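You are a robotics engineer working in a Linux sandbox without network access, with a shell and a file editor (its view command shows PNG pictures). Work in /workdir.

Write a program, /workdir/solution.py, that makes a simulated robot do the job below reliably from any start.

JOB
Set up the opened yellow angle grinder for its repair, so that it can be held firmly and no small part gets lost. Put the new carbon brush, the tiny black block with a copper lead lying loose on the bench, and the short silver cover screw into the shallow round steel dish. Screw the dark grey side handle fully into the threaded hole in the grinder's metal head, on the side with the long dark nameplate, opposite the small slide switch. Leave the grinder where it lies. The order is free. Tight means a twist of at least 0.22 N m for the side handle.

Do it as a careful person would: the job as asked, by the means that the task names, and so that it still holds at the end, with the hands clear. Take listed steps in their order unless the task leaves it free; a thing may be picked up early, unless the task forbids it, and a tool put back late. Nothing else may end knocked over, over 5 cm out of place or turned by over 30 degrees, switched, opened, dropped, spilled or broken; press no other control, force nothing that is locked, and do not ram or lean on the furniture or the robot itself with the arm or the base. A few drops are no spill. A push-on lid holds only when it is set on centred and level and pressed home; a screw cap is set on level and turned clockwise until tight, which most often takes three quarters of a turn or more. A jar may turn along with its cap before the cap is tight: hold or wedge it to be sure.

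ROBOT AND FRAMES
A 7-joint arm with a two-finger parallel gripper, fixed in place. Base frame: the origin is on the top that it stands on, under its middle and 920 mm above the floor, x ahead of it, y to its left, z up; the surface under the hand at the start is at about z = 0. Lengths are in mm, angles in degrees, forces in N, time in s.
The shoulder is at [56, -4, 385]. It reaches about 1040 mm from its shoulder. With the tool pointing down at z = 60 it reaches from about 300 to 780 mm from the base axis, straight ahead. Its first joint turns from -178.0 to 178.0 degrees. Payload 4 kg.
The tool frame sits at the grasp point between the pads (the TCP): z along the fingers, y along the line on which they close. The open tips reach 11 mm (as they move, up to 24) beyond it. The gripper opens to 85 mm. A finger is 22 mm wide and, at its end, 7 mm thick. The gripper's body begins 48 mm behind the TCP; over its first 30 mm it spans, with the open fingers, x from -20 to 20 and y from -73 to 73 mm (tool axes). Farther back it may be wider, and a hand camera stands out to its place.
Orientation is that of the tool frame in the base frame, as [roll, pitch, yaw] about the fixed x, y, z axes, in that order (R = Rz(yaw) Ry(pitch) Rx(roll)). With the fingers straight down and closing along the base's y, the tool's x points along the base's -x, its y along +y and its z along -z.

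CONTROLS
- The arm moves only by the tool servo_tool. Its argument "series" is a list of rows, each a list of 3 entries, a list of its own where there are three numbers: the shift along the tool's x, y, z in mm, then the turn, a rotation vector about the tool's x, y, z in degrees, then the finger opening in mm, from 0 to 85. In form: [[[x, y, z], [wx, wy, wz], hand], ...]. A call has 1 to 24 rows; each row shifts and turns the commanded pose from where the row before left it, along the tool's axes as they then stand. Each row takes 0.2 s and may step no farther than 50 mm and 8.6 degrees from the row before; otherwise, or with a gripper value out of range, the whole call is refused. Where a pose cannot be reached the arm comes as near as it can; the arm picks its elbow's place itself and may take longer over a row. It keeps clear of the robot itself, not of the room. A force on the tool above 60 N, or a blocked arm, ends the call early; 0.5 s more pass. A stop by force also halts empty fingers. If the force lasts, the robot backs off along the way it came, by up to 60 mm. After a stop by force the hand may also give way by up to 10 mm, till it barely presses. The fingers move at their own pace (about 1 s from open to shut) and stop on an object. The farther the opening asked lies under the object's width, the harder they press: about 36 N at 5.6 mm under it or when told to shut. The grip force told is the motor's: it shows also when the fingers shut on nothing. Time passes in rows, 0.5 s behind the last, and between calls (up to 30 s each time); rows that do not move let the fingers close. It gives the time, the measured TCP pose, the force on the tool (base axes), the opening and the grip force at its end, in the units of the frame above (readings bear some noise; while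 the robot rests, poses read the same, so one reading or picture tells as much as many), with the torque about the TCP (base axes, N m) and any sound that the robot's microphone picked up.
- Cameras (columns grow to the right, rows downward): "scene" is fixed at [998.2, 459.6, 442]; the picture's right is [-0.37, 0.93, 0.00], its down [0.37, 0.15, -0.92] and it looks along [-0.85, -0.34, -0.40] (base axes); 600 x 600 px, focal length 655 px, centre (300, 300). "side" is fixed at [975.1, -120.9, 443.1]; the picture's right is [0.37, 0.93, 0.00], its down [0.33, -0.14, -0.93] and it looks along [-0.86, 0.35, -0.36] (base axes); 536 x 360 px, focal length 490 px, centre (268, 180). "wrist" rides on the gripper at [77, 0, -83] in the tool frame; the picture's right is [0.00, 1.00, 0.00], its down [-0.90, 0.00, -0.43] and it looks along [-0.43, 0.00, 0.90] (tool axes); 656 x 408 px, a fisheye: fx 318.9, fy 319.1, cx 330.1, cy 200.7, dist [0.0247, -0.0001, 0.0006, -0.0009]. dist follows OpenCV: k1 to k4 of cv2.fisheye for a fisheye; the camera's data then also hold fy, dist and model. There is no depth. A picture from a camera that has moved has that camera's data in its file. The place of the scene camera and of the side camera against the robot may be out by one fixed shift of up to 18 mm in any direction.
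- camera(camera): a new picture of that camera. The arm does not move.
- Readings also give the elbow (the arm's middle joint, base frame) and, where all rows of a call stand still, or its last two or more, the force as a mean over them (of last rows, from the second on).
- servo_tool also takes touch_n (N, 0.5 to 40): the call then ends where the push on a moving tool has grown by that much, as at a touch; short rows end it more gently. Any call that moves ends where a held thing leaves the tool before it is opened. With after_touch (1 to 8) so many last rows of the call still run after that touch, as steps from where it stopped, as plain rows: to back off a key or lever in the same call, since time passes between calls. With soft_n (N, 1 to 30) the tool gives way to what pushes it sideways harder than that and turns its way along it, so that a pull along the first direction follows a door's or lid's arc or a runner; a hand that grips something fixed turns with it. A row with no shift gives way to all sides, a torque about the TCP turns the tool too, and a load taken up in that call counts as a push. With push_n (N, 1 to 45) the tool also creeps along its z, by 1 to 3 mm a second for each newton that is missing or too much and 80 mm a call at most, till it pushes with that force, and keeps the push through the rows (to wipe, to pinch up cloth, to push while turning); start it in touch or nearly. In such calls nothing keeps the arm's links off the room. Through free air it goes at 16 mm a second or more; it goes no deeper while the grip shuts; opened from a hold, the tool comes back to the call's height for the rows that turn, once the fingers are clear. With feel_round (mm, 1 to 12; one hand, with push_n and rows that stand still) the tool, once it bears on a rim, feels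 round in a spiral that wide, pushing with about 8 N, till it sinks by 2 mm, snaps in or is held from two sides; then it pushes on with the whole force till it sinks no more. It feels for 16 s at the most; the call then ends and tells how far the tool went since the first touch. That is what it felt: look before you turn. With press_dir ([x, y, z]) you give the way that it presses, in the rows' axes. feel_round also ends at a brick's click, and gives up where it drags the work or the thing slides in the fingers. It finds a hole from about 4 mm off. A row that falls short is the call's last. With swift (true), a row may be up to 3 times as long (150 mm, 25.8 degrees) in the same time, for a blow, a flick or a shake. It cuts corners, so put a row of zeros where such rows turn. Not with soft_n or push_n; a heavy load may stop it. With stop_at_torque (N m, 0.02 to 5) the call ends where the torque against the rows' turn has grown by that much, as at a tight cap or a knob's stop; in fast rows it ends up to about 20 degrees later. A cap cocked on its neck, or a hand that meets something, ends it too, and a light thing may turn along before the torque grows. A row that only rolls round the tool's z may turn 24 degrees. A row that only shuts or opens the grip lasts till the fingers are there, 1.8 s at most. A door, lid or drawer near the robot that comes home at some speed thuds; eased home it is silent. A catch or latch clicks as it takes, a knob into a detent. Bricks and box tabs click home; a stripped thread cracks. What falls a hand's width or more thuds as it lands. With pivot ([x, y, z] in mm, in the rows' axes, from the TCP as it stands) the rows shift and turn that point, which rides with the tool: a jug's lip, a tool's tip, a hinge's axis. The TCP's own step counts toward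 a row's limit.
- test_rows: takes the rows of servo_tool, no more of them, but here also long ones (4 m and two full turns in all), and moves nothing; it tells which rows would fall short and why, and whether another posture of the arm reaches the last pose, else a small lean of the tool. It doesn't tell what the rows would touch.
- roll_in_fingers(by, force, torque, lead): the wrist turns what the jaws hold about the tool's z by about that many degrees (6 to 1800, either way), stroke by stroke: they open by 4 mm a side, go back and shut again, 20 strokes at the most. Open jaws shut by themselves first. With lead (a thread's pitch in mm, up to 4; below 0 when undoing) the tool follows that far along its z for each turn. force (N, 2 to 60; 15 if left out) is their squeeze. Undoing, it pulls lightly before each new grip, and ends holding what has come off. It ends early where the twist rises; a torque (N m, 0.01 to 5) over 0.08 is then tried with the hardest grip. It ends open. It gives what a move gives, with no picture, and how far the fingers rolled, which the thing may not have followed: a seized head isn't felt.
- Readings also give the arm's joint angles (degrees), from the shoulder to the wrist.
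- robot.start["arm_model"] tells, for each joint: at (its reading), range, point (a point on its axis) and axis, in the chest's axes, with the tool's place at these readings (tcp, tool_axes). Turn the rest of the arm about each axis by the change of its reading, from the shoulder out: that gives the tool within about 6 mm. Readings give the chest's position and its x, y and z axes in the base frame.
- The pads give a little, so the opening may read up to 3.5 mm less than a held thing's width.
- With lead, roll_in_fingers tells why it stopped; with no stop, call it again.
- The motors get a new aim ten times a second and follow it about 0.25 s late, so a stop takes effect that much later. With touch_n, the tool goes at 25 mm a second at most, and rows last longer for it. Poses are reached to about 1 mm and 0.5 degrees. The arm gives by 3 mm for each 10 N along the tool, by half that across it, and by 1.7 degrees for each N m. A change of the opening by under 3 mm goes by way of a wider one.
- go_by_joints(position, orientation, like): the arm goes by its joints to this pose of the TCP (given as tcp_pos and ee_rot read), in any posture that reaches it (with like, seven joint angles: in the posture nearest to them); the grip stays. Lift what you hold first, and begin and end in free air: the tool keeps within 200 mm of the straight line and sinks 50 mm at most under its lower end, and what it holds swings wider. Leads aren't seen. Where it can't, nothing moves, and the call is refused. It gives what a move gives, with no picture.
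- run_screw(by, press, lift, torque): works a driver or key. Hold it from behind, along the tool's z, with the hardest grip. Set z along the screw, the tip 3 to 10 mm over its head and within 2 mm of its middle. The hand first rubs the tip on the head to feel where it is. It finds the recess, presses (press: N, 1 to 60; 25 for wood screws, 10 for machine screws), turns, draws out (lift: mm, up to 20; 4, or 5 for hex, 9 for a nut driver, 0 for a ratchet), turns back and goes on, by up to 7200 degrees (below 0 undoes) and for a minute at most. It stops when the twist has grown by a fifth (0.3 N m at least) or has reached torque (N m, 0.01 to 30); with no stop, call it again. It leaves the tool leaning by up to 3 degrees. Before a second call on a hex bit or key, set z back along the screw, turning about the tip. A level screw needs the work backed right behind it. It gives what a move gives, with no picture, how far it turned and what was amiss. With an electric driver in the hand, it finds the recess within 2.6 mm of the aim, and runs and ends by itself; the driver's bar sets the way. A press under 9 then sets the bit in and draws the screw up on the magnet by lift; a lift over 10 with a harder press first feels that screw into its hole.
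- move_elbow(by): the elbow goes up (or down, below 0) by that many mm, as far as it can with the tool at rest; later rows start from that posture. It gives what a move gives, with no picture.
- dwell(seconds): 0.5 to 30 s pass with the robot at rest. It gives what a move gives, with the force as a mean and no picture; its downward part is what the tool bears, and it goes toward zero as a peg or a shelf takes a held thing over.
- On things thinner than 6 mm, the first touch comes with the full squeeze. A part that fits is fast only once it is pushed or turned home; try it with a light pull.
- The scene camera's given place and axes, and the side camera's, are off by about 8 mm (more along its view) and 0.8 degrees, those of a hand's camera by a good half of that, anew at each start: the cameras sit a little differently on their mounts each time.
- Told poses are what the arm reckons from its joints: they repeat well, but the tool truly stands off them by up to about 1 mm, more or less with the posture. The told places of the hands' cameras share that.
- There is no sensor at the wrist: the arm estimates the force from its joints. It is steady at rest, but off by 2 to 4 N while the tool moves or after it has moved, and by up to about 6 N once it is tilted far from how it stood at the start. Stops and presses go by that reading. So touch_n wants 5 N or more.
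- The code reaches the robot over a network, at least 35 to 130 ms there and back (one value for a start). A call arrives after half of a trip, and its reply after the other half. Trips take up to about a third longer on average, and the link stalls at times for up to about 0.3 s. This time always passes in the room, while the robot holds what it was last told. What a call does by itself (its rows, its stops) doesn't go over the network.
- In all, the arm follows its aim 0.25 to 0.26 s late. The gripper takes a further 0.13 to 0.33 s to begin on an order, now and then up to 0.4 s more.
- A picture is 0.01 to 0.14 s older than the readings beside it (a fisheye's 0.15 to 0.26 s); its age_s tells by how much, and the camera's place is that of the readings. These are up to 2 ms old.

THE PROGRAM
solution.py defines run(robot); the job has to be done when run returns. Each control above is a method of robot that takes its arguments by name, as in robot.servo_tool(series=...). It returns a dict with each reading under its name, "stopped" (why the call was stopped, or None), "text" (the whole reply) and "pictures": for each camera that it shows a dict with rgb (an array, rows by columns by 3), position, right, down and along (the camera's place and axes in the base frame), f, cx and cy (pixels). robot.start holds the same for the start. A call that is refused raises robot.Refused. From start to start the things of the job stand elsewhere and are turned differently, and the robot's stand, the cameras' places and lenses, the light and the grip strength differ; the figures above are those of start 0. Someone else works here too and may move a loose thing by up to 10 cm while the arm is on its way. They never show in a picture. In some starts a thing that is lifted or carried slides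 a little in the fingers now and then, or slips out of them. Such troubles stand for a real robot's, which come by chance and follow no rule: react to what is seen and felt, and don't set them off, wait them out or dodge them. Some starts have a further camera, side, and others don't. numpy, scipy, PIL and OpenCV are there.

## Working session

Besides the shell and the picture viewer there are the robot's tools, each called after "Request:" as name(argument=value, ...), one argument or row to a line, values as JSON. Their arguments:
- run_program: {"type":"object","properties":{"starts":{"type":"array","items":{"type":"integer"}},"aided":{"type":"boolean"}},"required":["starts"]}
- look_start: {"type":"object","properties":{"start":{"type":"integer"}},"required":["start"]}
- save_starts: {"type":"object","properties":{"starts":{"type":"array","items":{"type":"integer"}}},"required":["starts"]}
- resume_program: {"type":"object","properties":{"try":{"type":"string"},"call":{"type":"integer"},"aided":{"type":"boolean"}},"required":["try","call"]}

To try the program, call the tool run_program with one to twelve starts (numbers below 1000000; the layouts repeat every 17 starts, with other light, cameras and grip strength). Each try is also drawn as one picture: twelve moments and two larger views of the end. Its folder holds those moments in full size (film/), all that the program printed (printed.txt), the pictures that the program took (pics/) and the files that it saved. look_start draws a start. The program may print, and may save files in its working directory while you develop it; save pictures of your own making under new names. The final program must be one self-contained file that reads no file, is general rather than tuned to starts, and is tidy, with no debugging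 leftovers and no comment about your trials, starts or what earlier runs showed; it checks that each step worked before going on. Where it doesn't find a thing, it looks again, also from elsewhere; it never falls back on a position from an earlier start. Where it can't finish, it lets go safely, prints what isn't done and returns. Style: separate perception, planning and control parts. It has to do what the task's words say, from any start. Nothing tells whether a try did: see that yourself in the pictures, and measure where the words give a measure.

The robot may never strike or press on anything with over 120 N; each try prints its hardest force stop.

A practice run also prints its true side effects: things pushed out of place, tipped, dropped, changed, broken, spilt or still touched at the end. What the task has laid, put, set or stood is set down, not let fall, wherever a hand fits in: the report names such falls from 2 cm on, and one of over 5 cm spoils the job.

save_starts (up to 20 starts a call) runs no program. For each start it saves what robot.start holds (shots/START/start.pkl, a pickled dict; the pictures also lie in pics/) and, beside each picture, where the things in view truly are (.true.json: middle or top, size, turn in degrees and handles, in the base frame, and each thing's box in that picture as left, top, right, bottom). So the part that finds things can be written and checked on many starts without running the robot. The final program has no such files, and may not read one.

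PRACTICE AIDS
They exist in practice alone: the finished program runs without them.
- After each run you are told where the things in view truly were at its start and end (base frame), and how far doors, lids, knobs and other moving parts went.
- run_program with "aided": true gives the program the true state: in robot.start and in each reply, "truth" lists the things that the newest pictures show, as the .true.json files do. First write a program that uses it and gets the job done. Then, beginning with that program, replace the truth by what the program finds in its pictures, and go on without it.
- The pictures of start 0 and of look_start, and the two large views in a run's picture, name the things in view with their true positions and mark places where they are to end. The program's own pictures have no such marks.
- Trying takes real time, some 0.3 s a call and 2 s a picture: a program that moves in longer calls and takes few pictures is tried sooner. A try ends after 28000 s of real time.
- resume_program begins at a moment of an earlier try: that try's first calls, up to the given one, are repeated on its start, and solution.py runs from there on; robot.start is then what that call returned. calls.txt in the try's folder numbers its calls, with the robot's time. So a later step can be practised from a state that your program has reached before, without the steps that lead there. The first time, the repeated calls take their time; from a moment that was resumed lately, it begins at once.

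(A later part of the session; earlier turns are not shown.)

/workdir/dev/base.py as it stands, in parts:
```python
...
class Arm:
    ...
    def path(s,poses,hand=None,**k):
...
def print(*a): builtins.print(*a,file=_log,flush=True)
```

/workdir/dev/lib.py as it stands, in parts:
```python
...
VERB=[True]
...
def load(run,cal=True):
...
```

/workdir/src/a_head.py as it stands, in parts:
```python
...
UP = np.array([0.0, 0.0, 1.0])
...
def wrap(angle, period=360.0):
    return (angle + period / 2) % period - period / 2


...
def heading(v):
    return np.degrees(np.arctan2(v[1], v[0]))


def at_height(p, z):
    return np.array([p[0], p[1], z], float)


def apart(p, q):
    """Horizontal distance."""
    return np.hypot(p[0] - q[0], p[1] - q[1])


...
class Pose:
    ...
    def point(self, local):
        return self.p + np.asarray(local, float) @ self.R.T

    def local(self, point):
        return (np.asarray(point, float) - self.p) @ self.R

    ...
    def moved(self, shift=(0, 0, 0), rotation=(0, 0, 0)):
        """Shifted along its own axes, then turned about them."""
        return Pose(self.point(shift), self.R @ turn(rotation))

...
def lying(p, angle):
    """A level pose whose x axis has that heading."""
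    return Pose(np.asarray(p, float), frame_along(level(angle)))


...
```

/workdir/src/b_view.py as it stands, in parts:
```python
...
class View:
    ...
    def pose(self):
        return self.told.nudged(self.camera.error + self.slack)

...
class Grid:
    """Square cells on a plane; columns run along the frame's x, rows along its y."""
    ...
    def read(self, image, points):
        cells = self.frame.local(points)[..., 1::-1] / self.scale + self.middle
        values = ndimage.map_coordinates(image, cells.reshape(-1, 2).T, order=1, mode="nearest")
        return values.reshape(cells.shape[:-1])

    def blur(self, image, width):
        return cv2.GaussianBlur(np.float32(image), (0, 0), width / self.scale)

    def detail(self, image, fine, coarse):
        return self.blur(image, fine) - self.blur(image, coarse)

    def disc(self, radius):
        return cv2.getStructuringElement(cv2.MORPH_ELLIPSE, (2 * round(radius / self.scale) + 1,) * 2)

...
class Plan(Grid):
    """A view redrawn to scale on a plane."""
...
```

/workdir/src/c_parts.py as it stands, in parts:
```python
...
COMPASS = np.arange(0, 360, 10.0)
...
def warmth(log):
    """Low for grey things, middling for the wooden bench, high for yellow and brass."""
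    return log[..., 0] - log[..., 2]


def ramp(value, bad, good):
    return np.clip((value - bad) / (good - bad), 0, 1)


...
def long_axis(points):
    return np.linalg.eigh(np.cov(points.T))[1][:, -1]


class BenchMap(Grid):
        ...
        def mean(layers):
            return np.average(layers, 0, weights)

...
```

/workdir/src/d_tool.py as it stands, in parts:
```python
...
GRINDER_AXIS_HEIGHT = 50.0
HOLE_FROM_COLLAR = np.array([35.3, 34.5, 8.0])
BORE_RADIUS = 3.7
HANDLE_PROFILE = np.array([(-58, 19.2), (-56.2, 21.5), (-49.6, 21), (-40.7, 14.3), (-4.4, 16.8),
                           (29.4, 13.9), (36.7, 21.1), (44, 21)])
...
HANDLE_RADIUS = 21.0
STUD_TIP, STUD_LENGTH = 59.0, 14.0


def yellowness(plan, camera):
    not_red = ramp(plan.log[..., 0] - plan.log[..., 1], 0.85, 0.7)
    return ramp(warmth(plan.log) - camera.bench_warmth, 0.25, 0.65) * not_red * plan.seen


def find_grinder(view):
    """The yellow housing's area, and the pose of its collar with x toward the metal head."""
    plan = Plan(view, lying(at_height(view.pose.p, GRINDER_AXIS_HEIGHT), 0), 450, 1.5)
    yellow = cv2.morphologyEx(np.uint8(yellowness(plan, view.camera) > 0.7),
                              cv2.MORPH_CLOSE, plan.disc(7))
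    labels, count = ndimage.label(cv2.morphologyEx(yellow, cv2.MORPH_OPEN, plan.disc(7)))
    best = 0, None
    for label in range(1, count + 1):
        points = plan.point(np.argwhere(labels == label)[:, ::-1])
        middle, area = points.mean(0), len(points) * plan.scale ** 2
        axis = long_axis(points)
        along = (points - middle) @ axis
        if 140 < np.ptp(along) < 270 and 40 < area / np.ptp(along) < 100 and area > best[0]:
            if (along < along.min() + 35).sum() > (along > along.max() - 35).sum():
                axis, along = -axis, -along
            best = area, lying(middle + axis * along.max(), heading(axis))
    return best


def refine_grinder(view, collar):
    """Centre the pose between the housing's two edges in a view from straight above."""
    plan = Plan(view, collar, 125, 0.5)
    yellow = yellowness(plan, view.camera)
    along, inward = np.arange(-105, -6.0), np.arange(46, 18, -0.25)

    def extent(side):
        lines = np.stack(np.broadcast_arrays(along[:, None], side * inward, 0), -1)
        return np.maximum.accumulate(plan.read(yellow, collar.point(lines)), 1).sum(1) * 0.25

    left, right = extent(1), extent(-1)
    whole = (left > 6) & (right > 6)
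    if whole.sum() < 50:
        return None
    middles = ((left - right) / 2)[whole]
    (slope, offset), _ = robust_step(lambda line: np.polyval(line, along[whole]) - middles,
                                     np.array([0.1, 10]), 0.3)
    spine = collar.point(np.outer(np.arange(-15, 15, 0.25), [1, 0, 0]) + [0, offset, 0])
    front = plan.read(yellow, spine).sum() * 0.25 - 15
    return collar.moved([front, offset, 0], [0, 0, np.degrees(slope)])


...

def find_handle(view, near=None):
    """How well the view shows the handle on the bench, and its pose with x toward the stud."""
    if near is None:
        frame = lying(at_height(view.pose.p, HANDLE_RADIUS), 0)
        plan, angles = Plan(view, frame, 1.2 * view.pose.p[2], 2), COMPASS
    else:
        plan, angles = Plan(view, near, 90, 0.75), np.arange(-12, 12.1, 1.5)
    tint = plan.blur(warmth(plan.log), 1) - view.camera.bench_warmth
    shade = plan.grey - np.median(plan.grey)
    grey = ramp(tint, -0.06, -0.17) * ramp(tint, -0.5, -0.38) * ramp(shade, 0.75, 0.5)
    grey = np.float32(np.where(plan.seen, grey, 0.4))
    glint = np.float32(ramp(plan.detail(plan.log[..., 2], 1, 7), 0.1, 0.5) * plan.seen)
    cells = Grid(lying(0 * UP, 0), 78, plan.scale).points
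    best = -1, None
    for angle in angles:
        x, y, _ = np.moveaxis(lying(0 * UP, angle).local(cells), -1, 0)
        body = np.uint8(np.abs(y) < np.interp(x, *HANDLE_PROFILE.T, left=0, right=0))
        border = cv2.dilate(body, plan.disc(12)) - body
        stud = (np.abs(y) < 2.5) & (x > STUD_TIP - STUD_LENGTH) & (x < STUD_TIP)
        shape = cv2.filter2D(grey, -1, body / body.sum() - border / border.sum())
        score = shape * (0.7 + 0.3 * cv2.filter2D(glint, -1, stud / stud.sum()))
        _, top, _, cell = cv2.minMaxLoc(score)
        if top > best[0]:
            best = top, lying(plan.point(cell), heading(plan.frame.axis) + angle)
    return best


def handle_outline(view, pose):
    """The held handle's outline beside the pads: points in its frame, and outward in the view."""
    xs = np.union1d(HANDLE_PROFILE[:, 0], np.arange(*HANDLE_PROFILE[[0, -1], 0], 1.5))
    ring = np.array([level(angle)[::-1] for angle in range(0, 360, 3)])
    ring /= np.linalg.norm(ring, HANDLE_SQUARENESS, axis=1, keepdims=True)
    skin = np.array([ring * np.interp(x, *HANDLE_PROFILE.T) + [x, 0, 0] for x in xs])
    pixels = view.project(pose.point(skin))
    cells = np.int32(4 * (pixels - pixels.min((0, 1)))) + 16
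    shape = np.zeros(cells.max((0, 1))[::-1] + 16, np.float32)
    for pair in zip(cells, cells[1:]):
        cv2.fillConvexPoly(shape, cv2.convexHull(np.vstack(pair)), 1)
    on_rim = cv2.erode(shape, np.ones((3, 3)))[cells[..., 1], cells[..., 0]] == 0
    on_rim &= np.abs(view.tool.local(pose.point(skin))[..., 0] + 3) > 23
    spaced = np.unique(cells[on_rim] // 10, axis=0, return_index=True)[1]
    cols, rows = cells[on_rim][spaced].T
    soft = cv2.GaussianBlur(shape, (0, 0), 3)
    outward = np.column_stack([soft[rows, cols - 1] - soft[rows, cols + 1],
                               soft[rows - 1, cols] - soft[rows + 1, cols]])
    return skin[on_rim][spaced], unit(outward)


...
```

View /workdir/dev/m.png

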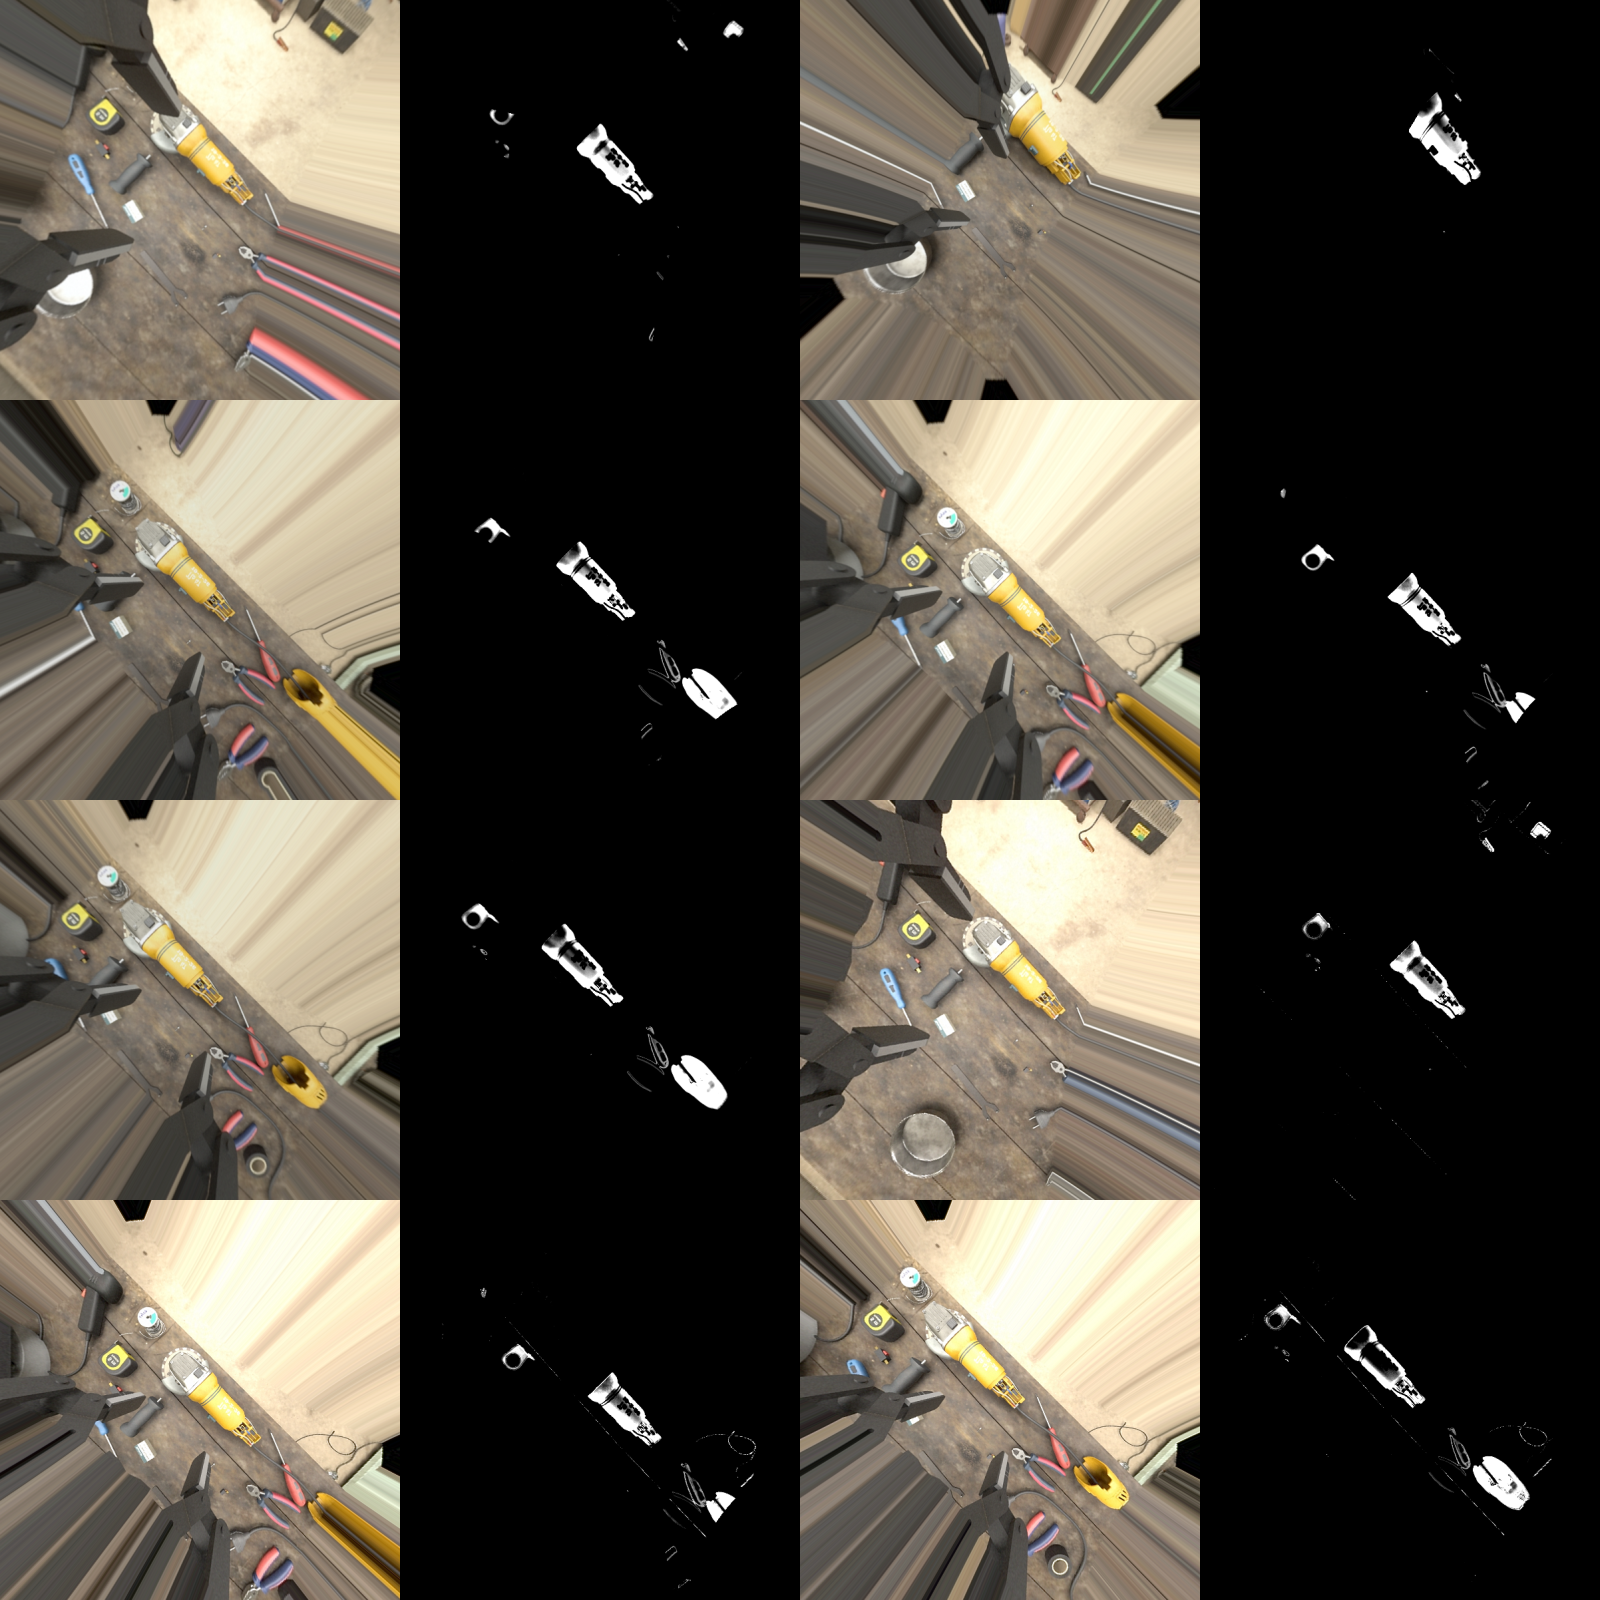

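```bash
cd /workdir && cat > dev/t_grind2.py <<'EOF'
exec(open('dev/lib.py').read())
VERB[0]=False
def blobs(view):
    plan = Plan(view, lying(at_height(view.pose.p, GRINDER_AXIS_HEIGHT), 0), 450, 1.5)
    yellow = cv2.morphologyEx(np.uint8(yellowness(plan, view.camera) > 0.6), cv2.MORPH_OPEN, plan.disc(1.5))
    yellow = cv2.morphologyEx(yellow, cv2.MORPH_CLOSE, plan.disc(7))
    out=[]
    for c in cv2.findContours(yellow, cv2.RETR_EXTERNAL, cv2.CHAIN_APPROX_SIMPLE)[0]:
        hull=cv2.fillConvexPoly(0*yellow,cv2.convexHull(c),1)
        points = plan.point(np.argwhere(hull)[:, ::-1])
        if len(points)<1200: continue
        middle, area = points.mean(0), len(points) * plan.scale ** 2
        axis = long_axis(points)
        along = (points - middle) @ axis
        if (along < along.min() + 35).sum() > (along > along.max() - 35).sum():
            axis, along = -axis, -along
        col=lying(middle + axis * along.max(), heading(axis))
        h=Plan(view,col.moved([25,0,0]),18,1.5); t=Plan(view,col.moved([-np.ptp(along)-25,0,0]),18,1.5)
        ref=np.median(plan.grey[hull>0])
        out.append((col,np.ptp(along),area/np.ptp(along),yellow[hull>0].mean(),np.median(h.grey)-ref,np.median(t.grey)-ref,np.median(warmth(h.log))-view.camera.bench_warmth,h.seen.mean()))
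    return out
G=[];O=[]
for run in sorted(glob.glob('runs/01[3-6]_start*')):
    if not os.path.exists(run+'/shots.pkl'): continue
    S,cam=load(run)
    g=next(s['T']['angle grinder'] for s in S if 'angle grinder' in s['T'])
    true=np.array(g['centre'],float)+[-45,-42,0]
    for i,s in enumerate(S):
        if s['tag'] not in('_survey','_circle','locate_grinder'): continue
        for b in blobs(s['v']):
            d=apart(b[0].p,true);a=wrap(heading(b[0].axis)+137)
            (G if d<40 and abs(a)<15 else O).append((d,a,*b[1:]))
            if not(d<40 and abs(a)<15) and b[1]>130: print(run,i,s['tag'],np.array((d,a,*b[1:])))
G=np.array(G);print(len(G));print(np.percentile(G,[0,2,10,50,90,98,100],axis=0))
EOF
python3 dev/t_grind2.py
```

```text
runs/013_start1 1 _survey [ 182.47 -175.44  184.97   58.4     0.83   -0.47   -0.01    0.05    1.  ]
runs/013_start1 3 _survey [ 67.85   6.82 131.64  76.19   0.86   0.21  -0.17   0.96   0.  ]
runs/013_start1 4 _circle [484.35 147.88 130.13  44.94   0.96   0.66  -0.03   0.92   0.63]
runs/013_start1 5 _circle [ 189.63 -163.28  216.91   76.91    0.88   -0.52    0.28    0.01    1.  ]
runs/013_start1 7 _circle [493.1  157.42 163.57  65.7    0.92   0.63  -0.14   1.     0.26]
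runs/013_start1 7 _circle [195.27 178.14 197.98  53.31   0.85   0.13   0.11  -0.01   1.  ]
runs/013_start1 8 _circle [ 40.91  13.83 245.4   66.44   0.87   0.09  -0.59  -0.15   0.42]
runs/013_start1 9 locate_grinder [523.2  178.69 176.27  56.38   0.89   0.04  -0.01  -0.07   0.11]
runs/013_start14 4 _circle [ 126.48 -174.23  131.89   83.83    0.89   -0.7    -0.24    0.37    0.  ]
runs/013_start14 5 _circle [ 185.61 -162.16  213.38   82.76    0.86   -0.49    0.26    0.03    0.25]
runs/013_start14 7 _circle [190.48 178.65 192.46  64.67   0.89   0.04  -0.15  -0.     1.  ]
runs/013_start3 2 _survey [ 181.51 -175.38  185.52   57.86    0.81   -0.49   -0.03    0.05    1.  ]
runs/013_start3 4 _circle [375.42 -54.03 147.15  38.03   0.9    0.34   0.16  -0.01   1.  ]
runs/013_start3 4 _circle [ 153.75 -168.09  174.55   82.04    0.9    -0.89    0.17    0.01    0.  ]
runs/013_start3 7 _circle [379.51 -47.21 143.17  52.98   0.93   0.25   0.37  -0.01   1.  ]
runs/013_start3 7 _circle [ 192.29 -177.4   203.77   68.66    0.76   -0.18   -0.21   -0.01    1.  ]
runs/013_start3 8 _circle [ 204.08 -167.2   240.2    59.12    0.64   -0.59    0.05   -0.02    0.97]
runs/013_start3 9 locate_grinder [510.3  176.67 152.75  59.94   0.92   0.59   0.22   1.01   0.  ]
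runs/014_start10 0 _survey [ 195.41 -179.65  174.07   70.55    0.85   -0.05   -0.13   -0.01    1.  ]
runs/014_start10 5 _circle [ 29.16  16.81 206.27  83.69   0.84   0.29  -0.47  -0.16   0.8 ]
runs/014_start10 7 _circle [188.37 178.92 191.44  64.21   0.88   0.03  -0.15   0.     1.  ]
runs/014_start2 2 _survey [ 181.14 -175.69  184.5    57.46    0.76   -0.49   -0.05    0.06    1.  ]
runs/014_start2 4 _circle [480.54 144.09 131.71  43.39   0.96   0.7    0.02   0.75   0.61]
runs/014_start2 4 _circle [ 174.36 -175.41  176.74   71.81    0.89   -0.6    -0.11    0.04    0.  ]
runs/014_start2 5 _circle [ 188.59 -161.77  219.79   72.48    0.77   -0.49    0.22    0.03    1.  ]
runs/014_start2 7 _circle [488.39 154.49 150.02  67.97   0.94   0.61  -0.02   0.71   0.35]
runs/014_start2 7 _circle [193.31 178.97 198.57  55.7    0.84   0.06   0.04  -0.01   1.  ]
runs/014_start2 8 _circle [ 206.27 -174.75  211.75   56.91    0.65   -0.33    0.37   -0.04    1.  ]
runs/014_start2 9 locate_grinder [518.02 177.71 154.5   60.64   0.93   0.4    0.     0.88   0.  ]
runs/014_start5 1 _survey [ 181.62 -175.67  185.7    57.75    0.85   -0.45    0.02    0.06    1.  ]
runs/014_start5 4 _circle [ 188.88 -179.7   163.33   50.96    0.81    0.29    0.2    -0.      0.  ]
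runs/014_start5 5 _circle [ 191.01 -154.98  230.25   73.86    0.84   -0.54    0.15    0.04    1.  ]
runs/014_start5 7 _circle [361.67  -4.19 138.68  64.57   0.94   0.33   0.33   0.02   1.  ]
runs/014_start5 7 _circle [193.93 179.2  185.47  29.56   0.7    0.38   0.68   0.01   1.  ]
runs/014_start5 8 _circle [ 46.7   15.69 253.65  72.64   0.83   0.14  -0.55  -0.15   0.  ]
runs/014_start5 9 locate_grinder [381.99   0.16 140.34  62.46   0.96  -0.21   0.01   0.     1.  ]
runs/014_start6 2 _survey [ 181.76 -174.42  184.66   55.06    0.71   -0.5    -0.19    0.06    1.  ]
runs/014_start6 4 _circle [ 172.63 -173.86  185.05   76.15    0.88    0.01   -0.5     0.01    0.  ]
runs/014_start6 5 _circle [ 189.27 -163.21  217.05   74.95    0.8    -0.44    0.24    0.02    1.  ]
runs/014_start6 7 _circle [499.88 159.13 148.58  72.48   0.95   0.5    0.15   0.67   0.41]
runs/014_start6 7 _circle [ 194.75 -178.73  203.6    61.07    0.83   -0.     -0.07   -0.      1.  ]
runs/014_start6 8 _circle [ 206.98 -174.78  212.99   58.42    0.65   -0.31    0.36   -0.04    1.  ]
runs/014_start6 9 locate_grinder [375.97  -0.7  139.63  63.05   0.96  -0.09   0.49   0.01   1.  ]
runs/014_start7 2 _survey [ 181.29 -175.47  183.57   57.08    0.75   -0.49   -0.02    0.06    1.  ]
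runs/014_start7 4 _circle [ 173.85 -175.26  177.9    72.41    0.89   -0.18   -0.16   -0.      0.  ]
runs/014_start7 5 _circle [ 189.36 -162.73  217.69   74.37    0.78   -0.48    0.23    0.02    1.  ]
runs/014_start7 7 _circle [489.5  152.26 145.37  70.84   0.96   0.52   0.04   0.7    0.33]
runs/014_start7 7 _circle [194.35 178.89 199.57  55.81   0.85   0.05  -0.01  -0.01   1.  ]
runs/014_start7 8 _circle [ 207.19 -174.5   209.4    57.55    0.6    -0.33    0.37   -0.05    1.  ]
runs/014_start7 9 locate_grinder [376.52  -1.21 134.93  63.65   0.96  -0.11   0.52   0.01   1.  ]
runs/014_start9 0 _survey [199.08 179.09 133.5   65.54   0.78  -0.    -0.13  -0.02   1.  ]
runs/014_start9 2 _survey [ 182.19 -175.55  183.81   56.26    0.68   -0.5    -0.08    0.05    1.  ]
runs/014_start9 4 _circle [380.78 -54.28 147.68  40.53   0.92   0.33   0.25  -0.01   1.  ]
runs/014_start9 4 _circle [ 157.93 -164.78  178.54   85.15    0.86   -1.04    0.34   -0.03    0.  ]
runs/014_start9 7 _circle [382.42 -46.05 147.81  54.31   0.92   0.19   0.34  -0.02   1.  ]
runs/014_start9 7 _circle [ 192.86 -177.79  201.55   68.21    0.71   -0.18   -0.2    -0.01    1.  ]
runs/014_start9 8 _circle [ 204.64 -167.72  235.73   56.51    0.58   -0.58    0.07   -0.02    1.  ]
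runs/014_start9 9 locate_grinder [374.65  -0.57 137.53  62.64   0.96  -0.07   0.57   0.     1.  ]
runs/015_start11 2 _survey [ 183.29 -174.6   185.37   55.28    0.71   -0.42   -0.06    0.05    1.  ]
runs/015_start11 4 _circle [381.7  -54.06 141.23  44.98   0.92   0.39   0.36  -0.01   1.  ]
runs/015_start11 4 _circle [ 156.27 -168.75  174.71   81.7     0.88   -0.87    0.11   -0.01    0.  ]
runs/015_start11 5 _circle [ 190.24 -166.4   213.14   71.38    0.77   -0.44    0.22    0.      0.97]
runs/015_start11 7 _circle [379.64 -43.06 145.49  55.89   0.94   0.18   0.34  -0.02   1.  ]
runs/015_start11 8 _circle [ 205.95 -166.87  240.37   57.29    0.74   -0.56    0.07   -0.03    1.  ]
runs/015_start11 9 locate_grinder [376.12  -1.01 134.8   63.4    0.96  -0.04   0.54   0.     1.  ]
runs/015_start13 0 _survey [290.85   6.4  166.28  38.12   0.48   0.09  -0.02  -0.05   1.  ]
runs/015_start13 2 _survey [286.84 -31.23 144.4   37.12   0.45   0.13   0.15   0.02   1.  ]
runs/015_start13 2 _survey [ 181.91 -176.33  183.47   59.5     0.85   -0.47   -0.06    0.04    1.  ]
runs/015_start13 4 _circle [ 179.23 -173.55  185.69   79.17    0.89   -0.69   -0.25   -0.02    0.  ]
runs/015_start13 5 _circle [ 189.56 -162.07  218.53   74.06    0.86   -0.38    0.14    0.01    1.  ]
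runs/015_start13 7 _circle [499.99 168.64 231.53  71.07   0.69   0.55   0.06   0.9    0.05]
runs/015_start13 7 _circle [194.11 178.72 198.69  55.22   0.86   0.07  -0.02  -0.     1.  ]
runs/015_start13 8 _circle [ 209.15 -165.39  246.71   63.04    0.82   -0.5    -0.02   -0.01    1.  ]
runs/015_start13 9 locate_grinder [301.44  -7.95 225.14  65.31   0.68   0.1    0.22   0.03   1.  ]
runs/015_start13 43 locate_grinder [283.07 -13.24 134.89  63.07   0.49   0.24  -0.59   0.06   1.  ]
runs/015_start15 5 _circle [ 29.09  16.49 206.08  84.15   0.87   0.29  -0.41  -0.16   0.86]
runs/015_start15 7 _circle [189.76 177.91 192.63  64.21   0.89   0.01  -0.12  -0.     1.  ]
runs/015_start16 0 _survey [196.4  178.45 180.74  68.46   0.79  -0.    -0.18  -0.01   1.  ]
runs/015_start16 4 _circle [ 126.57 -172.72  132.61   81.27    0.9    -0.56   -0.27    0.44    0.  ]
runs/015_start16 5 _circle [ 23.7   15.2  203.01  83.17   0.88   0.32  -0.42  -0.15   0.87]
runs/015_start16 7 _circle [189.79 177.29 190.87  59.82   0.88   0.09  -0.06  -0.     1.  ]
runs/015_start16 8 _circle [ 200.82 -177.98  218.5    60.75    0.67   -0.27    0.08   -0.04    0.2 ]
runs/015_start16 19 _circle [528.86 163.4  141.6   38.07   0.78   0.23  -0.08  -0.04   1.  ]
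runs/015_start16 22 _circle [523.68 165.55 139.86  76.16   0.95   0.08   0.04  -0.02   1.  ]
runs/015_start16 22 _circle [ 209.2  -174.41  238.98   64.31    0.76   -0.16    0.01   -0.03    1.  ]
runs/015_start16 27 _circle [ 204.69 -172.21  222.09   78.49    0.7    -0.16   -0.04   -0.01    1.  ]
runs/015_start5 1 _survey [ 182.1  -175.87  184.59   57.38    0.86   -0.45    0.02    0.05    1.  ]
runs/015_start5 4 _circle [479.03 143.77 130.07  44.44   0.96   0.75   0.03   0.69   0.63]
runs/015_start5 4 _circle [ 173.85 -176.54  174.43   69.56    0.89   -0.63   -0.08    0.04    0.  ]
runs/015_start5 5 _circle [ 189.12 -161.27  220.07   74.99    0.86   -0.5     0.26    0.03    1.  ]
runs/015_start5 7 _circle [483.15 148.46 141.27  70.91   0.96   0.26   0.01   0.73   0.32]
runs/015_start5 7 _circle [193.29 178.23 197.69  55.54   0.85   0.17   0.1   -0.     1.  ]
runs/015_start5 8 _circle [ 45.03  15.14 248.28  64.66   0.88   0.08  -0.57  -0.15   0.24]
runs/015_start5 9 locate_grinder [381.51   0.44 141.33  62.15   0.96  -0.21  -0.01   0.     1.  ]
runs/016_start20 2 _survey [ 181.33 -175.03  185.63   57.55    0.83   -0.44   -0.03    0.06    1.  ]
runs/016_start20 4 _circle [482.9  144.68 131.09  46.21   0.97   0.67   0.04   0.99   0.64]
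runs/016_start20 4 _circle [ 178.21 -172.12  191.92   73.07    0.88   -0.61   -0.03   -0.03    0.  ]
runs/016_start20 5 _circle [ 188.49 -163.39  215.57   75.62    0.86   -0.44    0.23    0.02    1.  ]
runs/016_start20 7 _circle [504.77 167.78 146.88  69.98   0.95   0.3    0.41   0.26   0.32]
runs/016_start20 7 _circle [193.9  179.98 200.6   60.97   0.88   0.04  -0.1   -0.01   1.  ]
runs/016_start20 8 _circle [ 44.34  14.14 246.42  64.49   0.86   0.03  -0.57  -0.14   0.3 ]
runs/016_start20 9 locate_grinder [379.2    0.22 142.65  62.77   0.96  -0.19  -0.     0.01   1.  ]
runs/016_start21 1 _survey [ 181.7  -175.38  184.81   57.04    0.84   -0.45    0.03    0.05    1.  ]
runs/016_start21 4 _circle [375.9  -53.43 147.56  36.95   0.9    0.27   0.22   0.     1.  ]
runs/016_start21 7 _circle [380.57 -44.93 146.61  55.45   0.94   0.2    0.39  -0.01   1.  ]
runs/016_start21 8 _circle [ 40.07  11.97 240.95  62.14   0.86   0.05  -0.52  -0.14   0.39]
runs/016_start22 0 _survey [ 64.51   6.8  133.77  76.58   0.85   0.16  -0.16   0.99   0.  ]
runs/016_start22 2 _survey [ 182.2  -175.28  184.85   57.83    0.82   -0.42   -0.04    0.04    1.  ]
runs/016_start22 4 _circle [380.34 -53.09 143.45  46.05   0.92   0.33   0.17  -0.02   1.  ]
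runs/016_start22 4 _circle [ 156.04 -164.73  177.48   86.76    0.9    -0.94    0.4     0.03    0.  ]
runs/016_start22 7 _circle [491.75 144.12 152.93  62.28   0.93   0.13   0.03   0.08   0.12]
runs/016_start23 2 _survey [ 182.26 -175.07  184.83   56.45    0.83   -0.42   -0.03    0.04    1.  ]
runs/016_start23 4 _circle [378.39 -54.06 148.91  37.11   0.91   0.31   0.33  -0.01   1.  ]
runs/016_start23 4 _circle [ 157.94 -166.63  179.77   83.24    0.93   -0.97    0.27   -0.02    0.  ]
runs/016_start23 7 _circle [374.94 -39.79 154.02  57.59   0.93   0.15   0.29  -0.02   1.  ]
runs/016_start23 8 _circle [ 205.42 -167.86  240.68   60.64    0.84   -0.61    0.05   -0.02    1.  ]
runs/016_start23 9 locate_grinder [375.38   0.72 147.75  62.01   0.96  -0.12   0.08  -0.     1.  ]
runs/016_start24 2 _survey [ 181.41 -175.27  185.56   56.      0.83   -0.5    -0.07    0.05    1.  ]
runs/016_start24 4 _circle [ 189.38 -179.41  169.24   55.72    0.83    0.27    0.18   -0.01    0.  ]
runs/016_start24 5 _circle [ 191.71 -155.58  228.49   71.42    0.79   -0.42    0.11    0.04    1.  ]
runs/016_start24 7 _circle [370.43   0.94 131.85  64.21   0.95   0.27   0.28  -0.     1.  ]
runs/016_start24 7 _circle [196.79 179.11 193.86  38.52   0.73   0.18   0.41  -0.     1.  ]
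runs/016_start24 8 _circle [ 208.22 -174.03  216.63   63.43    0.66   -0.2     0.29   -0.04    1.  ]
runs/016_start25 2 _survey [ 180.83 -176.2   183.41   57.52    0.65   -0.54   -0.03    0.05    1.  ]
runs/016_start25 4 _circle [371.26 -56.18 135.89  29.46   0.87   0.25   0.24  -0.01   1.  ]
runs/016_start25 4 _circle [ 149.03 -168.11  169.62   82.15    0.88   -0.72    0.17    0.41    0.  ]
runs/016_start25 7 _circle [380.59 -49.33 138.65  51.3    0.93   0.29   0.46  -0.01   1.  ]
runs/016_start25 7 _circle [ 192.37 -178.81  202.64   66.21    0.73   -0.14   -0.19   -0.01    1.  ]
runs/016_start25 8 _circle [ 204.59 -177.55  206.86   55.32    0.57   -0.37    0.17   -0.05    0.82]
runs/016_start25 9 locate_grinder [501.81 176.26 141.86  59.76   0.93   0.7    0.29   0.83   0.  ]
runs/016_start25 11 locate_grinder [522.46 178.43 153.29  60.19   0.93   0.02  -0.01  -0.07   0.05]
runs/016_start31 0 _survey [194.97 179.2  174.81  67.01   0.79   0.02  -0.08  -0.     1.  ]
runs/016_start31 5 _circle [ 28.24  16.97 203.15  82.95   0.69   0.34  -0.44  -0.17   0.87]
runs/016_start31 7 _circle [ 186.   -179.73  188.84   62.08    0.81    0.04   -0.07    0.01    1.  ]
runs/016_start31 8 _circle [ 201.39 -179.01  219.84   58.56    0.63   -0.21    0.13   -0.03    0.45]
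runs/016_start31 10 locate_grinder [379.71   0.17 142.46  62.48   0.96  -0.16  -0.05   0.     1.  ]
runs/016_start33 0 _survey [ 195.8  -178.08  167.64   72.61    0.88   -0.09   -0.13   -0.      1.  ]
runs/016_start33 4 _circle [ 124.65 -174.07  130.79   80.41    0.89   -0.54   -0.22    0.65    0.  ]
runs/016_start33 5 _circle [ 27.07  16.21 205.14  82.35   0.88   0.33  -0.47  -0.15   0.8 ]
runs/016_start33 7 _circle [188.55 178.38 192.2   64.12   0.88   0.04  -0.14   0.01   1.  ]
138
[[  1.09  -0.28 171.16  59.96   0.51  -0.25  -1.03  -0.23   0.  ]
 [  1.53   0.05 177.14  60.16   0.62  -0.07  -0.63  -0.2    0.  ]
 [  2.04   1.68 181.6   60.35   0.75   0.08  -0.58  -0.17   0.09]
 [  3.84   2.59 185.58  60.89   0.89   0.23  -0.44  -0.16   1.  ]
 [ 21.74   8.03 211.1   73.43   0.9    0.29  -0.39  -0.13   1.  ]
 [ 33.61  12.98 232.78  80.38   0.91   0.36  -0.2   -0.05   1.  ]
 [ 37.91  13.62 239.49  84.7    0.92   0.43   0.04   0.62   1.  ]]
```

```bash
cd /workdir && grep -n "COMPASS =\|def long_axis\|long_axis(" src/*.py && python3 - <<'EOF'
import re
p='src/d_tool.py'
s=open(p).read()
a=s.index('def find_grinder(view):');b=s.index('def refine_grinder')
s=s[:a]+'''def match_shape(plan, angles, profile, colour, nose, nose_colour):
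    """Score and pose of the best place for a body with that profile, and a nose at its front."""
    cells = Grid(lying(0 * UP, 0), np.abs(profile).max() + 20, plan.scale).points
    best = -1, None
    for angle in angles:
        x, y, _ = np.moveaxis(lying(0 * UP, angle).local(cells), -1, 0)
        body, tip = (np.uint8(np.abs(y) < np.interp(x, *outline.T, left=0, right=0))
                     for outline in (profile, nose))
        border = cv2.dilate(body, plan.disc(12)) - body
        score = (cv2.filter2D(np.float32(colour), -1, body / body.sum() - border / border.sum())
                 * cv2.filter2D(np.float32(nose_colour), -1, tip / tip.sum()))
        _, top, _, cell = cv2.minMaxLoc(score)
        if top > best[0]:
            best = top, lying(plan.point(cell), heading(plan.frame.axis) + angle)
    return best


def search_plan(view, height, scale):
    return Plan(view, lying(at_height(view.pose.p, height), 0), 1.2 * view.pose.p[2], scale)


def find_grinder(view):
    """How well the view shows the grinder, and the pose of its collar with x toward the head."""
    plan = search_plan(view, GRINDER_AXIS_HEIGHT, 3)
    yellow = cv2.medianBlur(np.float32(yellowness(plan, view.camera)), 3)
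    without_glare = cv2.morphologyEx(yellow, cv2.MORPH_CLOSE, plan.disc(24))
    metal = (ramp(warmth(plan.log) - view.camera.bench_warmth, 0, -0.1)
             * ramp(plan.grey - np.percentile(plan.grey[plan.seen], 15), 0.3, 0.6))
    return match_shape(plan, COMPASS, HOUSING_PROFILE, without_glare,
                       HEAD_PROFILE, 0.4 + 0.6 * np.where(plan.seen, metal, 0.3))


'''+s[b:]
a=s.index('def find_handle(view');b=s.index('def handle_outline')
s=s[:a]+'''def find_handle(view, near=None):
    """How well the view shows the handle on the bench, and its pose with x toward the stud."""
    if near is None:
        plan, angles = search_plan(view, HANDLE_RADIUS, 2), COMPASS
    else:
        plan, angles = Plan(view, near, 90, 0.75), np.arange(-12, 12.1, 1.5)
    tint = plan.blur(warmth(plan.log), 1) - view.camera.bench_warmth
    shade = plan.grey - np.median(plan.grey)
    grey = ramp(tint, -0.06, -0.17) * ramp(tint, -0.5, -0.38) * ramp(shade, 0.75, 0.5)
    glint = ramp(plan.detail(plan.log[..., 2], 1, 7), 0.1, 0.5) * plan.seen
    return match_shape(plan, angles, HANDLE_PROFILE, np.where(plan.seen, grey, 0.4),
                       STUD_PROFILE, 0.7 + 0.3 * glint)


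'''+s[b:]
s=s.replace('''BORE_RADIUS = 3.7
''','''HOUSING_PROFILE = np.array([(-185, 14), (-135, 25), (-130, 31), (-38, 31), (-15, 38), (0, 38)])
HEAD_PROFILE = np.array([(4, 32), (62, 24)])
BORE_RADIUS = 3.7
''')
s=s.replace('''STUD_TIP, STUD_LENGTH = 59.0, 14.0
''','''STUD_TIP, STUD_LENGTH = 59.0, 14.0
STUD_PROFILE = np.array([(STUD_TIP - STUD_LENGTH, 2.5), (STUD_TIP, 2.5)])
''')
s=s.replace('''    spine = collar.point(np.outer(np.arange(-15, 15, 0.25), [1, 0, 0]) + [0, offset, 0])
    front = plan.read(yellow, spine).sum() * 0.25 - 15
    return''','''    ahead = np.arange(-15, 15, 0.25)
    spine = np.stack(np.broadcast_arrays(ahead[:, None], offset + np.arange(-10, 11), 0), -1)
    tint = plan.read(warmth(plan.log), collar.point(spine)).mean(1)
    front = ahead[ndimage.gaussian_filter1d(tint, 4, order=1).argmin()]
    return''')
open(p,'w').write(s)
EOF
cat > dev/t_grind2.py <<'EOF'
exec(open('dev/lib.py').read())
VERB[0]=False
for run in sorted(glob.glob('runs/01[3-6]_start*'))[int(sys.argv[1])::2]:
    if not os.path.exists(run+'/shots.pkl'): continue
    S,cam=load(run)
    g=next(s['T']['angle grinder'] for s in S if 'angle grinder' in s['T'])
    true=lying(np.array([*g['centre'][:2],50.])+[-45,-42,0],-137)
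    good=[];bad=[];fine=[]
    for i,s in enumerate(S):
        if s['tag'] not in('_survey','_circle','locate_grinder') or (i>8 and s['tag']!='locate_grinder'): continue
        t=time.process_time();sc,c=find_grinder(s['v']);t=time.process_time()-t
        d=apart(c.p,true.p);a=wrap(heading(c.axis)+137)
        if s['tag']=='locate_grinder':
            r=refine_grinder(s['v'],c)
            if len(fine)<3: fine.append(np.r_[sc,true.local(r.p)[:2],wrap(heading(r.axis)+137),true.local(s['v'].pose.p)[0]].round(1) if r else None)
        else: (good if d<45 and abs(a)<25 else bad).append(round(sc,2))
    print(run[5:],sorted(good)[::-1][:3],max(bad+[0]),*fine,round(t,1))
EOF
(python3 dev/t_grind2.py 0 > /tmp/a.txt 2>&1 &  python3 dev/t_grind2.py 1 > /tmp/b.txt 2>&1; wait); sort /tmp/a.txt /tmp/b.txt
```

```text
src/c_parts.py:5:COMPASS = np.arange(0, 360, 10.0)
src/c_parts.py:30:def long_axis(points):
src/c_parts.py:101:        return Sighting(lying(middle, heading(long_axis(coolest))), spot, score)
src/d_tool.py:30:        axis = long_axis(points)
013_start1 [0.53, 0.45, 0.37] 0.49 [   0.7   17.9    4.5    3.3 -156.6] [  0.7  -3.7   1.7   2.2 -11.7] [  0.8  -0.4   1.8   2.2 -33.5] 0.3
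013_start14 [0.77, 0.57, 0.48] 0.08 [  0.7  -3.5   1.7   2.  -17.7] [  0.8  -0.7   2.5   2.3 -33.5] [  0.8  -1.4   2.6   2.3 -31.9] 0.3
013_start3 [0.52, 0.44, 0.4] 0.31 [   0.7   13.7    4.3    3.1 -119.9] [  0.8  -0.7   2.9   3.  -25.1] [  0.7   0.3   2.2   2.2 -29.9] 0.3
014_start10 [0.74, 0.55, 0.4] 0.47 [  0.7  -2.3   2.2   2.1 -13.8] [  0.7   0.6   2.4   2.2 -32. ] [  0.7   0.5   2.2   2.3 -30.7] 0.3
014_start2 [0.55, 0.44, 0.33] 0.49 [   0.7   17.2    5.6    3.7 -136.9] [  0.7  -0.5   2.6   2.3 -24.3] [  0.7   0.3   2.4   2.2 -29.2] 0.3
014_start5 [0.53, 0.44, 0.26] 0.36 [   0.7   22.2    3.8    3.2 -175.6] [ 0.7 -3.   0.7  2.  -7.1] [  0.7   0.7   1.2   2.2 -33.2] 0.3
014_start6 [0.53, 0.42, 0.32] 0.47 [   0.7   16.5    5.1    3.6 -135.9] [  0.8   1.1   3.6   3.2 -33.7] [  0.7   0.1   2.3   2.3 -32.4] 0.3
014_start7 [0.54, 0.43, 0.33] 0.49 [   0.7   15.8    5.1    3.6 -137.6] [  0.8   0.6   2.9   3.  -34.2] [  0.7  -0.2   2.    2.2 -32.7] 0.3
014_start9 [0.54, 0.44, 0.39] 0.32 [   0.7   13.5    4.5    3.  -122.2] [  0.7  -1.2   2.7   2.5 -25.6] [  0.7  -0.5   2.2   2.3 -31.3] 0.3
015_start11 [0.51, 0.41, 0.38] 0.3 [   0.7   13.4    4.6    3.2 -122.7] [  0.7  -1.9   2.5   2.3 -24.8] [  0.7  -0.2   2.7   2.3 -33.1] 0.3
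015_start13 [0.45, 0.43, 0.33] 0.41 [   0.6   17.5    5.2    3.3 -156.3] [  0.6  -3.4   3.9   2.8 -15.4] [  0.5  -0.5   2.7   2.2 -33.4] 0.3
015_start15 [0.74, 0.53, 0.48] 0.29 [ 0.7 -5.1  4.1  2.7 -0.5] [  0.7   0.2   3.3   2.2 -34.7] [  0.7  -0.7   3.2   2.2 -29.1] 0.3
015_start16 [0.77, 0.55, 0.41] 0.49 [  0.7  -2.4   3.5   2.8 -16.5] [  0.8  -0.1   2.3   2.3 -32.2] [  0.8  -0.7   2.2   2.2 -28.9] 0.3
015_start5 [0.52, 0.44, 0.32] 0.5 [   0.7   21.9    3.5    3.  -171.1] [ 0.7 -3.   1.   2.2 -9. ] [  0.7   0.7   1.5   2.4 -32.9] 0.3
016_start20 [0.53, 0.45, 0.35] 0.5 [   0.7   19.3    5.2    3.3 -155. ] [  0.7  -2.6   2.5   2.2 -10.8] [  0.7   0.6   3.4   2.7 -32.4] 0.3
016_start21 [0.52, 0.44, 0.4] 0.31 [ 0.7 -2.7  3.   2.8 -9.7] [  0.8   0.5   1.6   2.3 -32.8] [  0.8   0.4   1.6   2.1 -30. ] 0.3
016_start22 [0.53, 0.44, 0.38] 0.33 [  0.8  -1.4   2.7   2.8 -17.6] [  0.7   0.5   1.8   2.1 -31.2] [  0.8   0.3   2.2   2.1 -30.6] 0.3
016_start23 [0.51, 0.42, 0.38] 0.31 [   0.7   14.4    4.1    3.2 -124.6] [  0.7  -2.4   1.8   2.3 -16.2] [  0.7   0.2   1.9   2.2 -31.6] 0.3
016_start24 [0.53, 0.43, 0.33] 0.41 [  0.8  -0.5   2.    2.3 -23.7] [  0.7   0.9   2.2   2.2 -30.8] [  0.7   0.1   3.8   2.8 -28.2] 0.3
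016_start25 [0.52, 0.46, 0.42] 0.32 [   0.7   12.8    4.9    2.9 -114.9] [  0.8  -0.7   4.4   3.2 -24.6] [   0.6   20.1    5.8    3.2 -160.9] 0.3
016_start31 [0.75, 0.51, 0.44] 0.31 [  0.8  -0.1   4.3   3.2 -24.6] [   0.6   19.5    5.9    3.3 -155.5] 0.3
016_start33 [0.77, 0.54, 0.43] 0.47 [  0.7  -2.3   3.    2.7 -13.9] [  0.7   0.2   2.    2.2 -31.7] [  0.7   0.3   2.    2.2 -29.1] 0.3
```

```bash
cd /workdir && python3 - <<'EOF'
p='dev/t_grind2.py'
s=open(p).read()
s=s.replace("r=refine_grinder(s['v'],c)\n","r=refine_grinder(s['v'],c);r=r and refine_grinder(s['v'],r)\n")
s=s.replace("else: (good if d<45 and abs(a)<25 else bad).append(round(sc,2))","elif d<45 and abs(a)<25: good.append(round(sc,2))\n        else: bad.append((round(sc,2),i,int(d),int(a)))")
s=s.replace("max(bad+[0])","max(bad)").replace("if len(fine)<3:","if len(fine)<3 and abs(true.local(s['v'].pose.p)[0]+30)<15:")
open(p,'w').write(s)
EOF
(python3 dev/t_grind2.py 0 > /tmp/a.txt 2>&1 &  python3 dev/t_grind2.py 1 > /tmp/b.txt 2>&1; wait); sort /tmp/a.txt /tmp/b.txt
```

```text
013_start1 [0.53, 0.45, 0.37] (0.49, 7, 59, -12) [  0.8  -0.4   2.3   2.6 -33.5] [  0.7  -1.    2.5   2.6 -30.8] 0.3
013_start14 [0.77, 0.57, 0.48] (0.08, 6, 228, -113) [  0.7  -3.6   2.4   2.4 -17.7] [  0.8  -0.7   3.2   2.7 -33.5] [  0.8  -1.4   3.2   2.6 -31.9] 0.3
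013_start3 [0.52, 0.44, 0.4] (0.31, 0, 78, -3) [  0.8  -0.7   3.4   3.2 -25.1] [  0.7   0.5   2.9   2.5 -29.9] [  0.7   0.5   2.6   2.6 -30.9] 0.3
014_start10 [0.74, 0.55, 0.4] (0.47, 7, 45, -12) [  0.7   0.6   2.9   2.6 -32. ] [  0.7   0.5   2.8   2.6 -30.7] 0.3
014_start2 [0.55, 0.44, 0.33] (0.49, 7, 55, -12) [  0.7  -0.7   3.1   2.6 -24.3] [  0.7   0.2   3.    2.6 -29.2] 0.3
014_start5 [0.53, 0.44, 0.26] (0.36, 4, 193, -173) [  0.7   0.7   1.7   2.5 -33.2] [  0.7   0.3   1.8   2.4 -30.3] 0.3
014_start6 [0.53, 0.42, 0.32] (0.47, 7, 47, -12) [  0.8   1.1   3.9   3.3 -33.7] [  0.7   0.1   2.9   2.6 -32.4] [  0.8   0.1   3.1   2.6 -30.5] 0.3
014_start7 [0.54, 0.43, 0.33] (0.49, 7, 56, -12) [  0.8   0.6   3.3   3.3 -34.2] [  0.7  -0.2   2.6   2.6 -32.7] [  0.7  -0.1   2.3   2.5 -30.3] 0.3
014_start9 [0.54, 0.44, 0.39] (0.32, 0, 73, -3) [  0.7  -1.2   3.3   2.8 -25.6] [  0.7  -0.5   2.8   2.6 -31.3] 0.3
015_start11 [0.51, 0.41, 0.38] (0.3, 4, 154, -173) [  0.7  -1.9   3.1   2.6 -24.8] [  0.7  -0.2   3.1   2.6 -33.1] [  0.8  -0.4   4.4   3.3 -31.9] 0.3
015_start13 [0.45, 0.43, 0.33] (0.41, 7, 55, -12) [  0.6  -3.4   3.2   2.4 -15.4] [  0.5  -0.6   3.4   2.5 -33.4] [  0.6  -0.9   3.2   2.5 -31.5] 0.3
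015_start15 [0.74, 0.53, 0.48] (0.29, 4, 124, -173) [  0.7   0.2   3.9   2.5 -34.7] [  0.7  -0.5   3.7   2.6 -29.1] [  0.8   0.1   5.3   3.  -30.6] 0.3
015_start16 [0.77, 0.55, 0.41] (0.49, 7, 52, -12) [  0.7  -2.6   2.7   2.3 -16.5] [  0.8   0.1   2.8   2.6 -32.2] [  0.8  -0.7   2.8   2.6 -28.9] 0.3
015_start5 [0.52, 0.44, 0.32] (0.5, 7, 59, -12) [  0.7   0.6   1.9   2.6 -32.9] [  0.7   0.2   1.7   2.5 -29.6] [  0.7   0.1   3.    3.4 -29.8] 0.2
016_start20 [0.53, 0.45, 0.35] (0.5, 7, 48, -12) [  0.7   0.8   2.8   2.4 -32.4] [  0.8   0.    3.1   2.6 -28.6] [  0.8   0.4   4.1   2.7 -30.4] 0.3
016_start21 [0.52, 0.44, 0.4] (0.31, 4, 152, -173) [  0.8   0.5   2.3   2.6 -32.8] [  0.8   0.4   2.4   2.5 -30. ] [  0.8   0.    4.1   3.2 -29.4] 0.3
016_start22 [0.53, 0.44, 0.38] (0.33, 0, 67, -3) [  0.8  -1.4   3.1   3.  -17.6] [  0.7   0.5   2.4   2.5 -31.2] [  0.8   0.3   2.9   2.5 -30.6] 0.3
016_start23 [0.51, 0.42, 0.38] (0.31, 0, 73, -3) [  0.7  -2.5   2.4   2.6 -16.2] [  0.7   0.2   2.4   2.6 -31.6] [  0.7  -0.2   2.4   2.6 -30.2] 0.3
016_start24 [0.53, 0.43, 0.33] (0.41, 7, 57, -3) [  0.8  -0.6   2.7   2.7 -23.7] [  0.7   0.9   2.8   2.6 -30.8] [  0.7   0.3   4.2   3.1 -28.2] 0.3
016_start25 [0.52, 0.46, 0.42] (0.32, 0, 72, -3) [  0.8  -0.7   4.7   3.4 -24.6] 0.3
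016_start31 [0.75, 0.51, 0.44] (0.31, 4, 131, -163) [  0.8  -0.1   4.7   3.4 -24.6] 0.3
016_start33 [0.77, 0.54, 0.43] (0.47, 7, 45, -12) [  0.7   0.2   2.6   2.6 -31.7] [  0.7   0.    2.6   2.5 -29.1] [  0.8  -0.2   4.1   3.1 -28.9] 0.3
```

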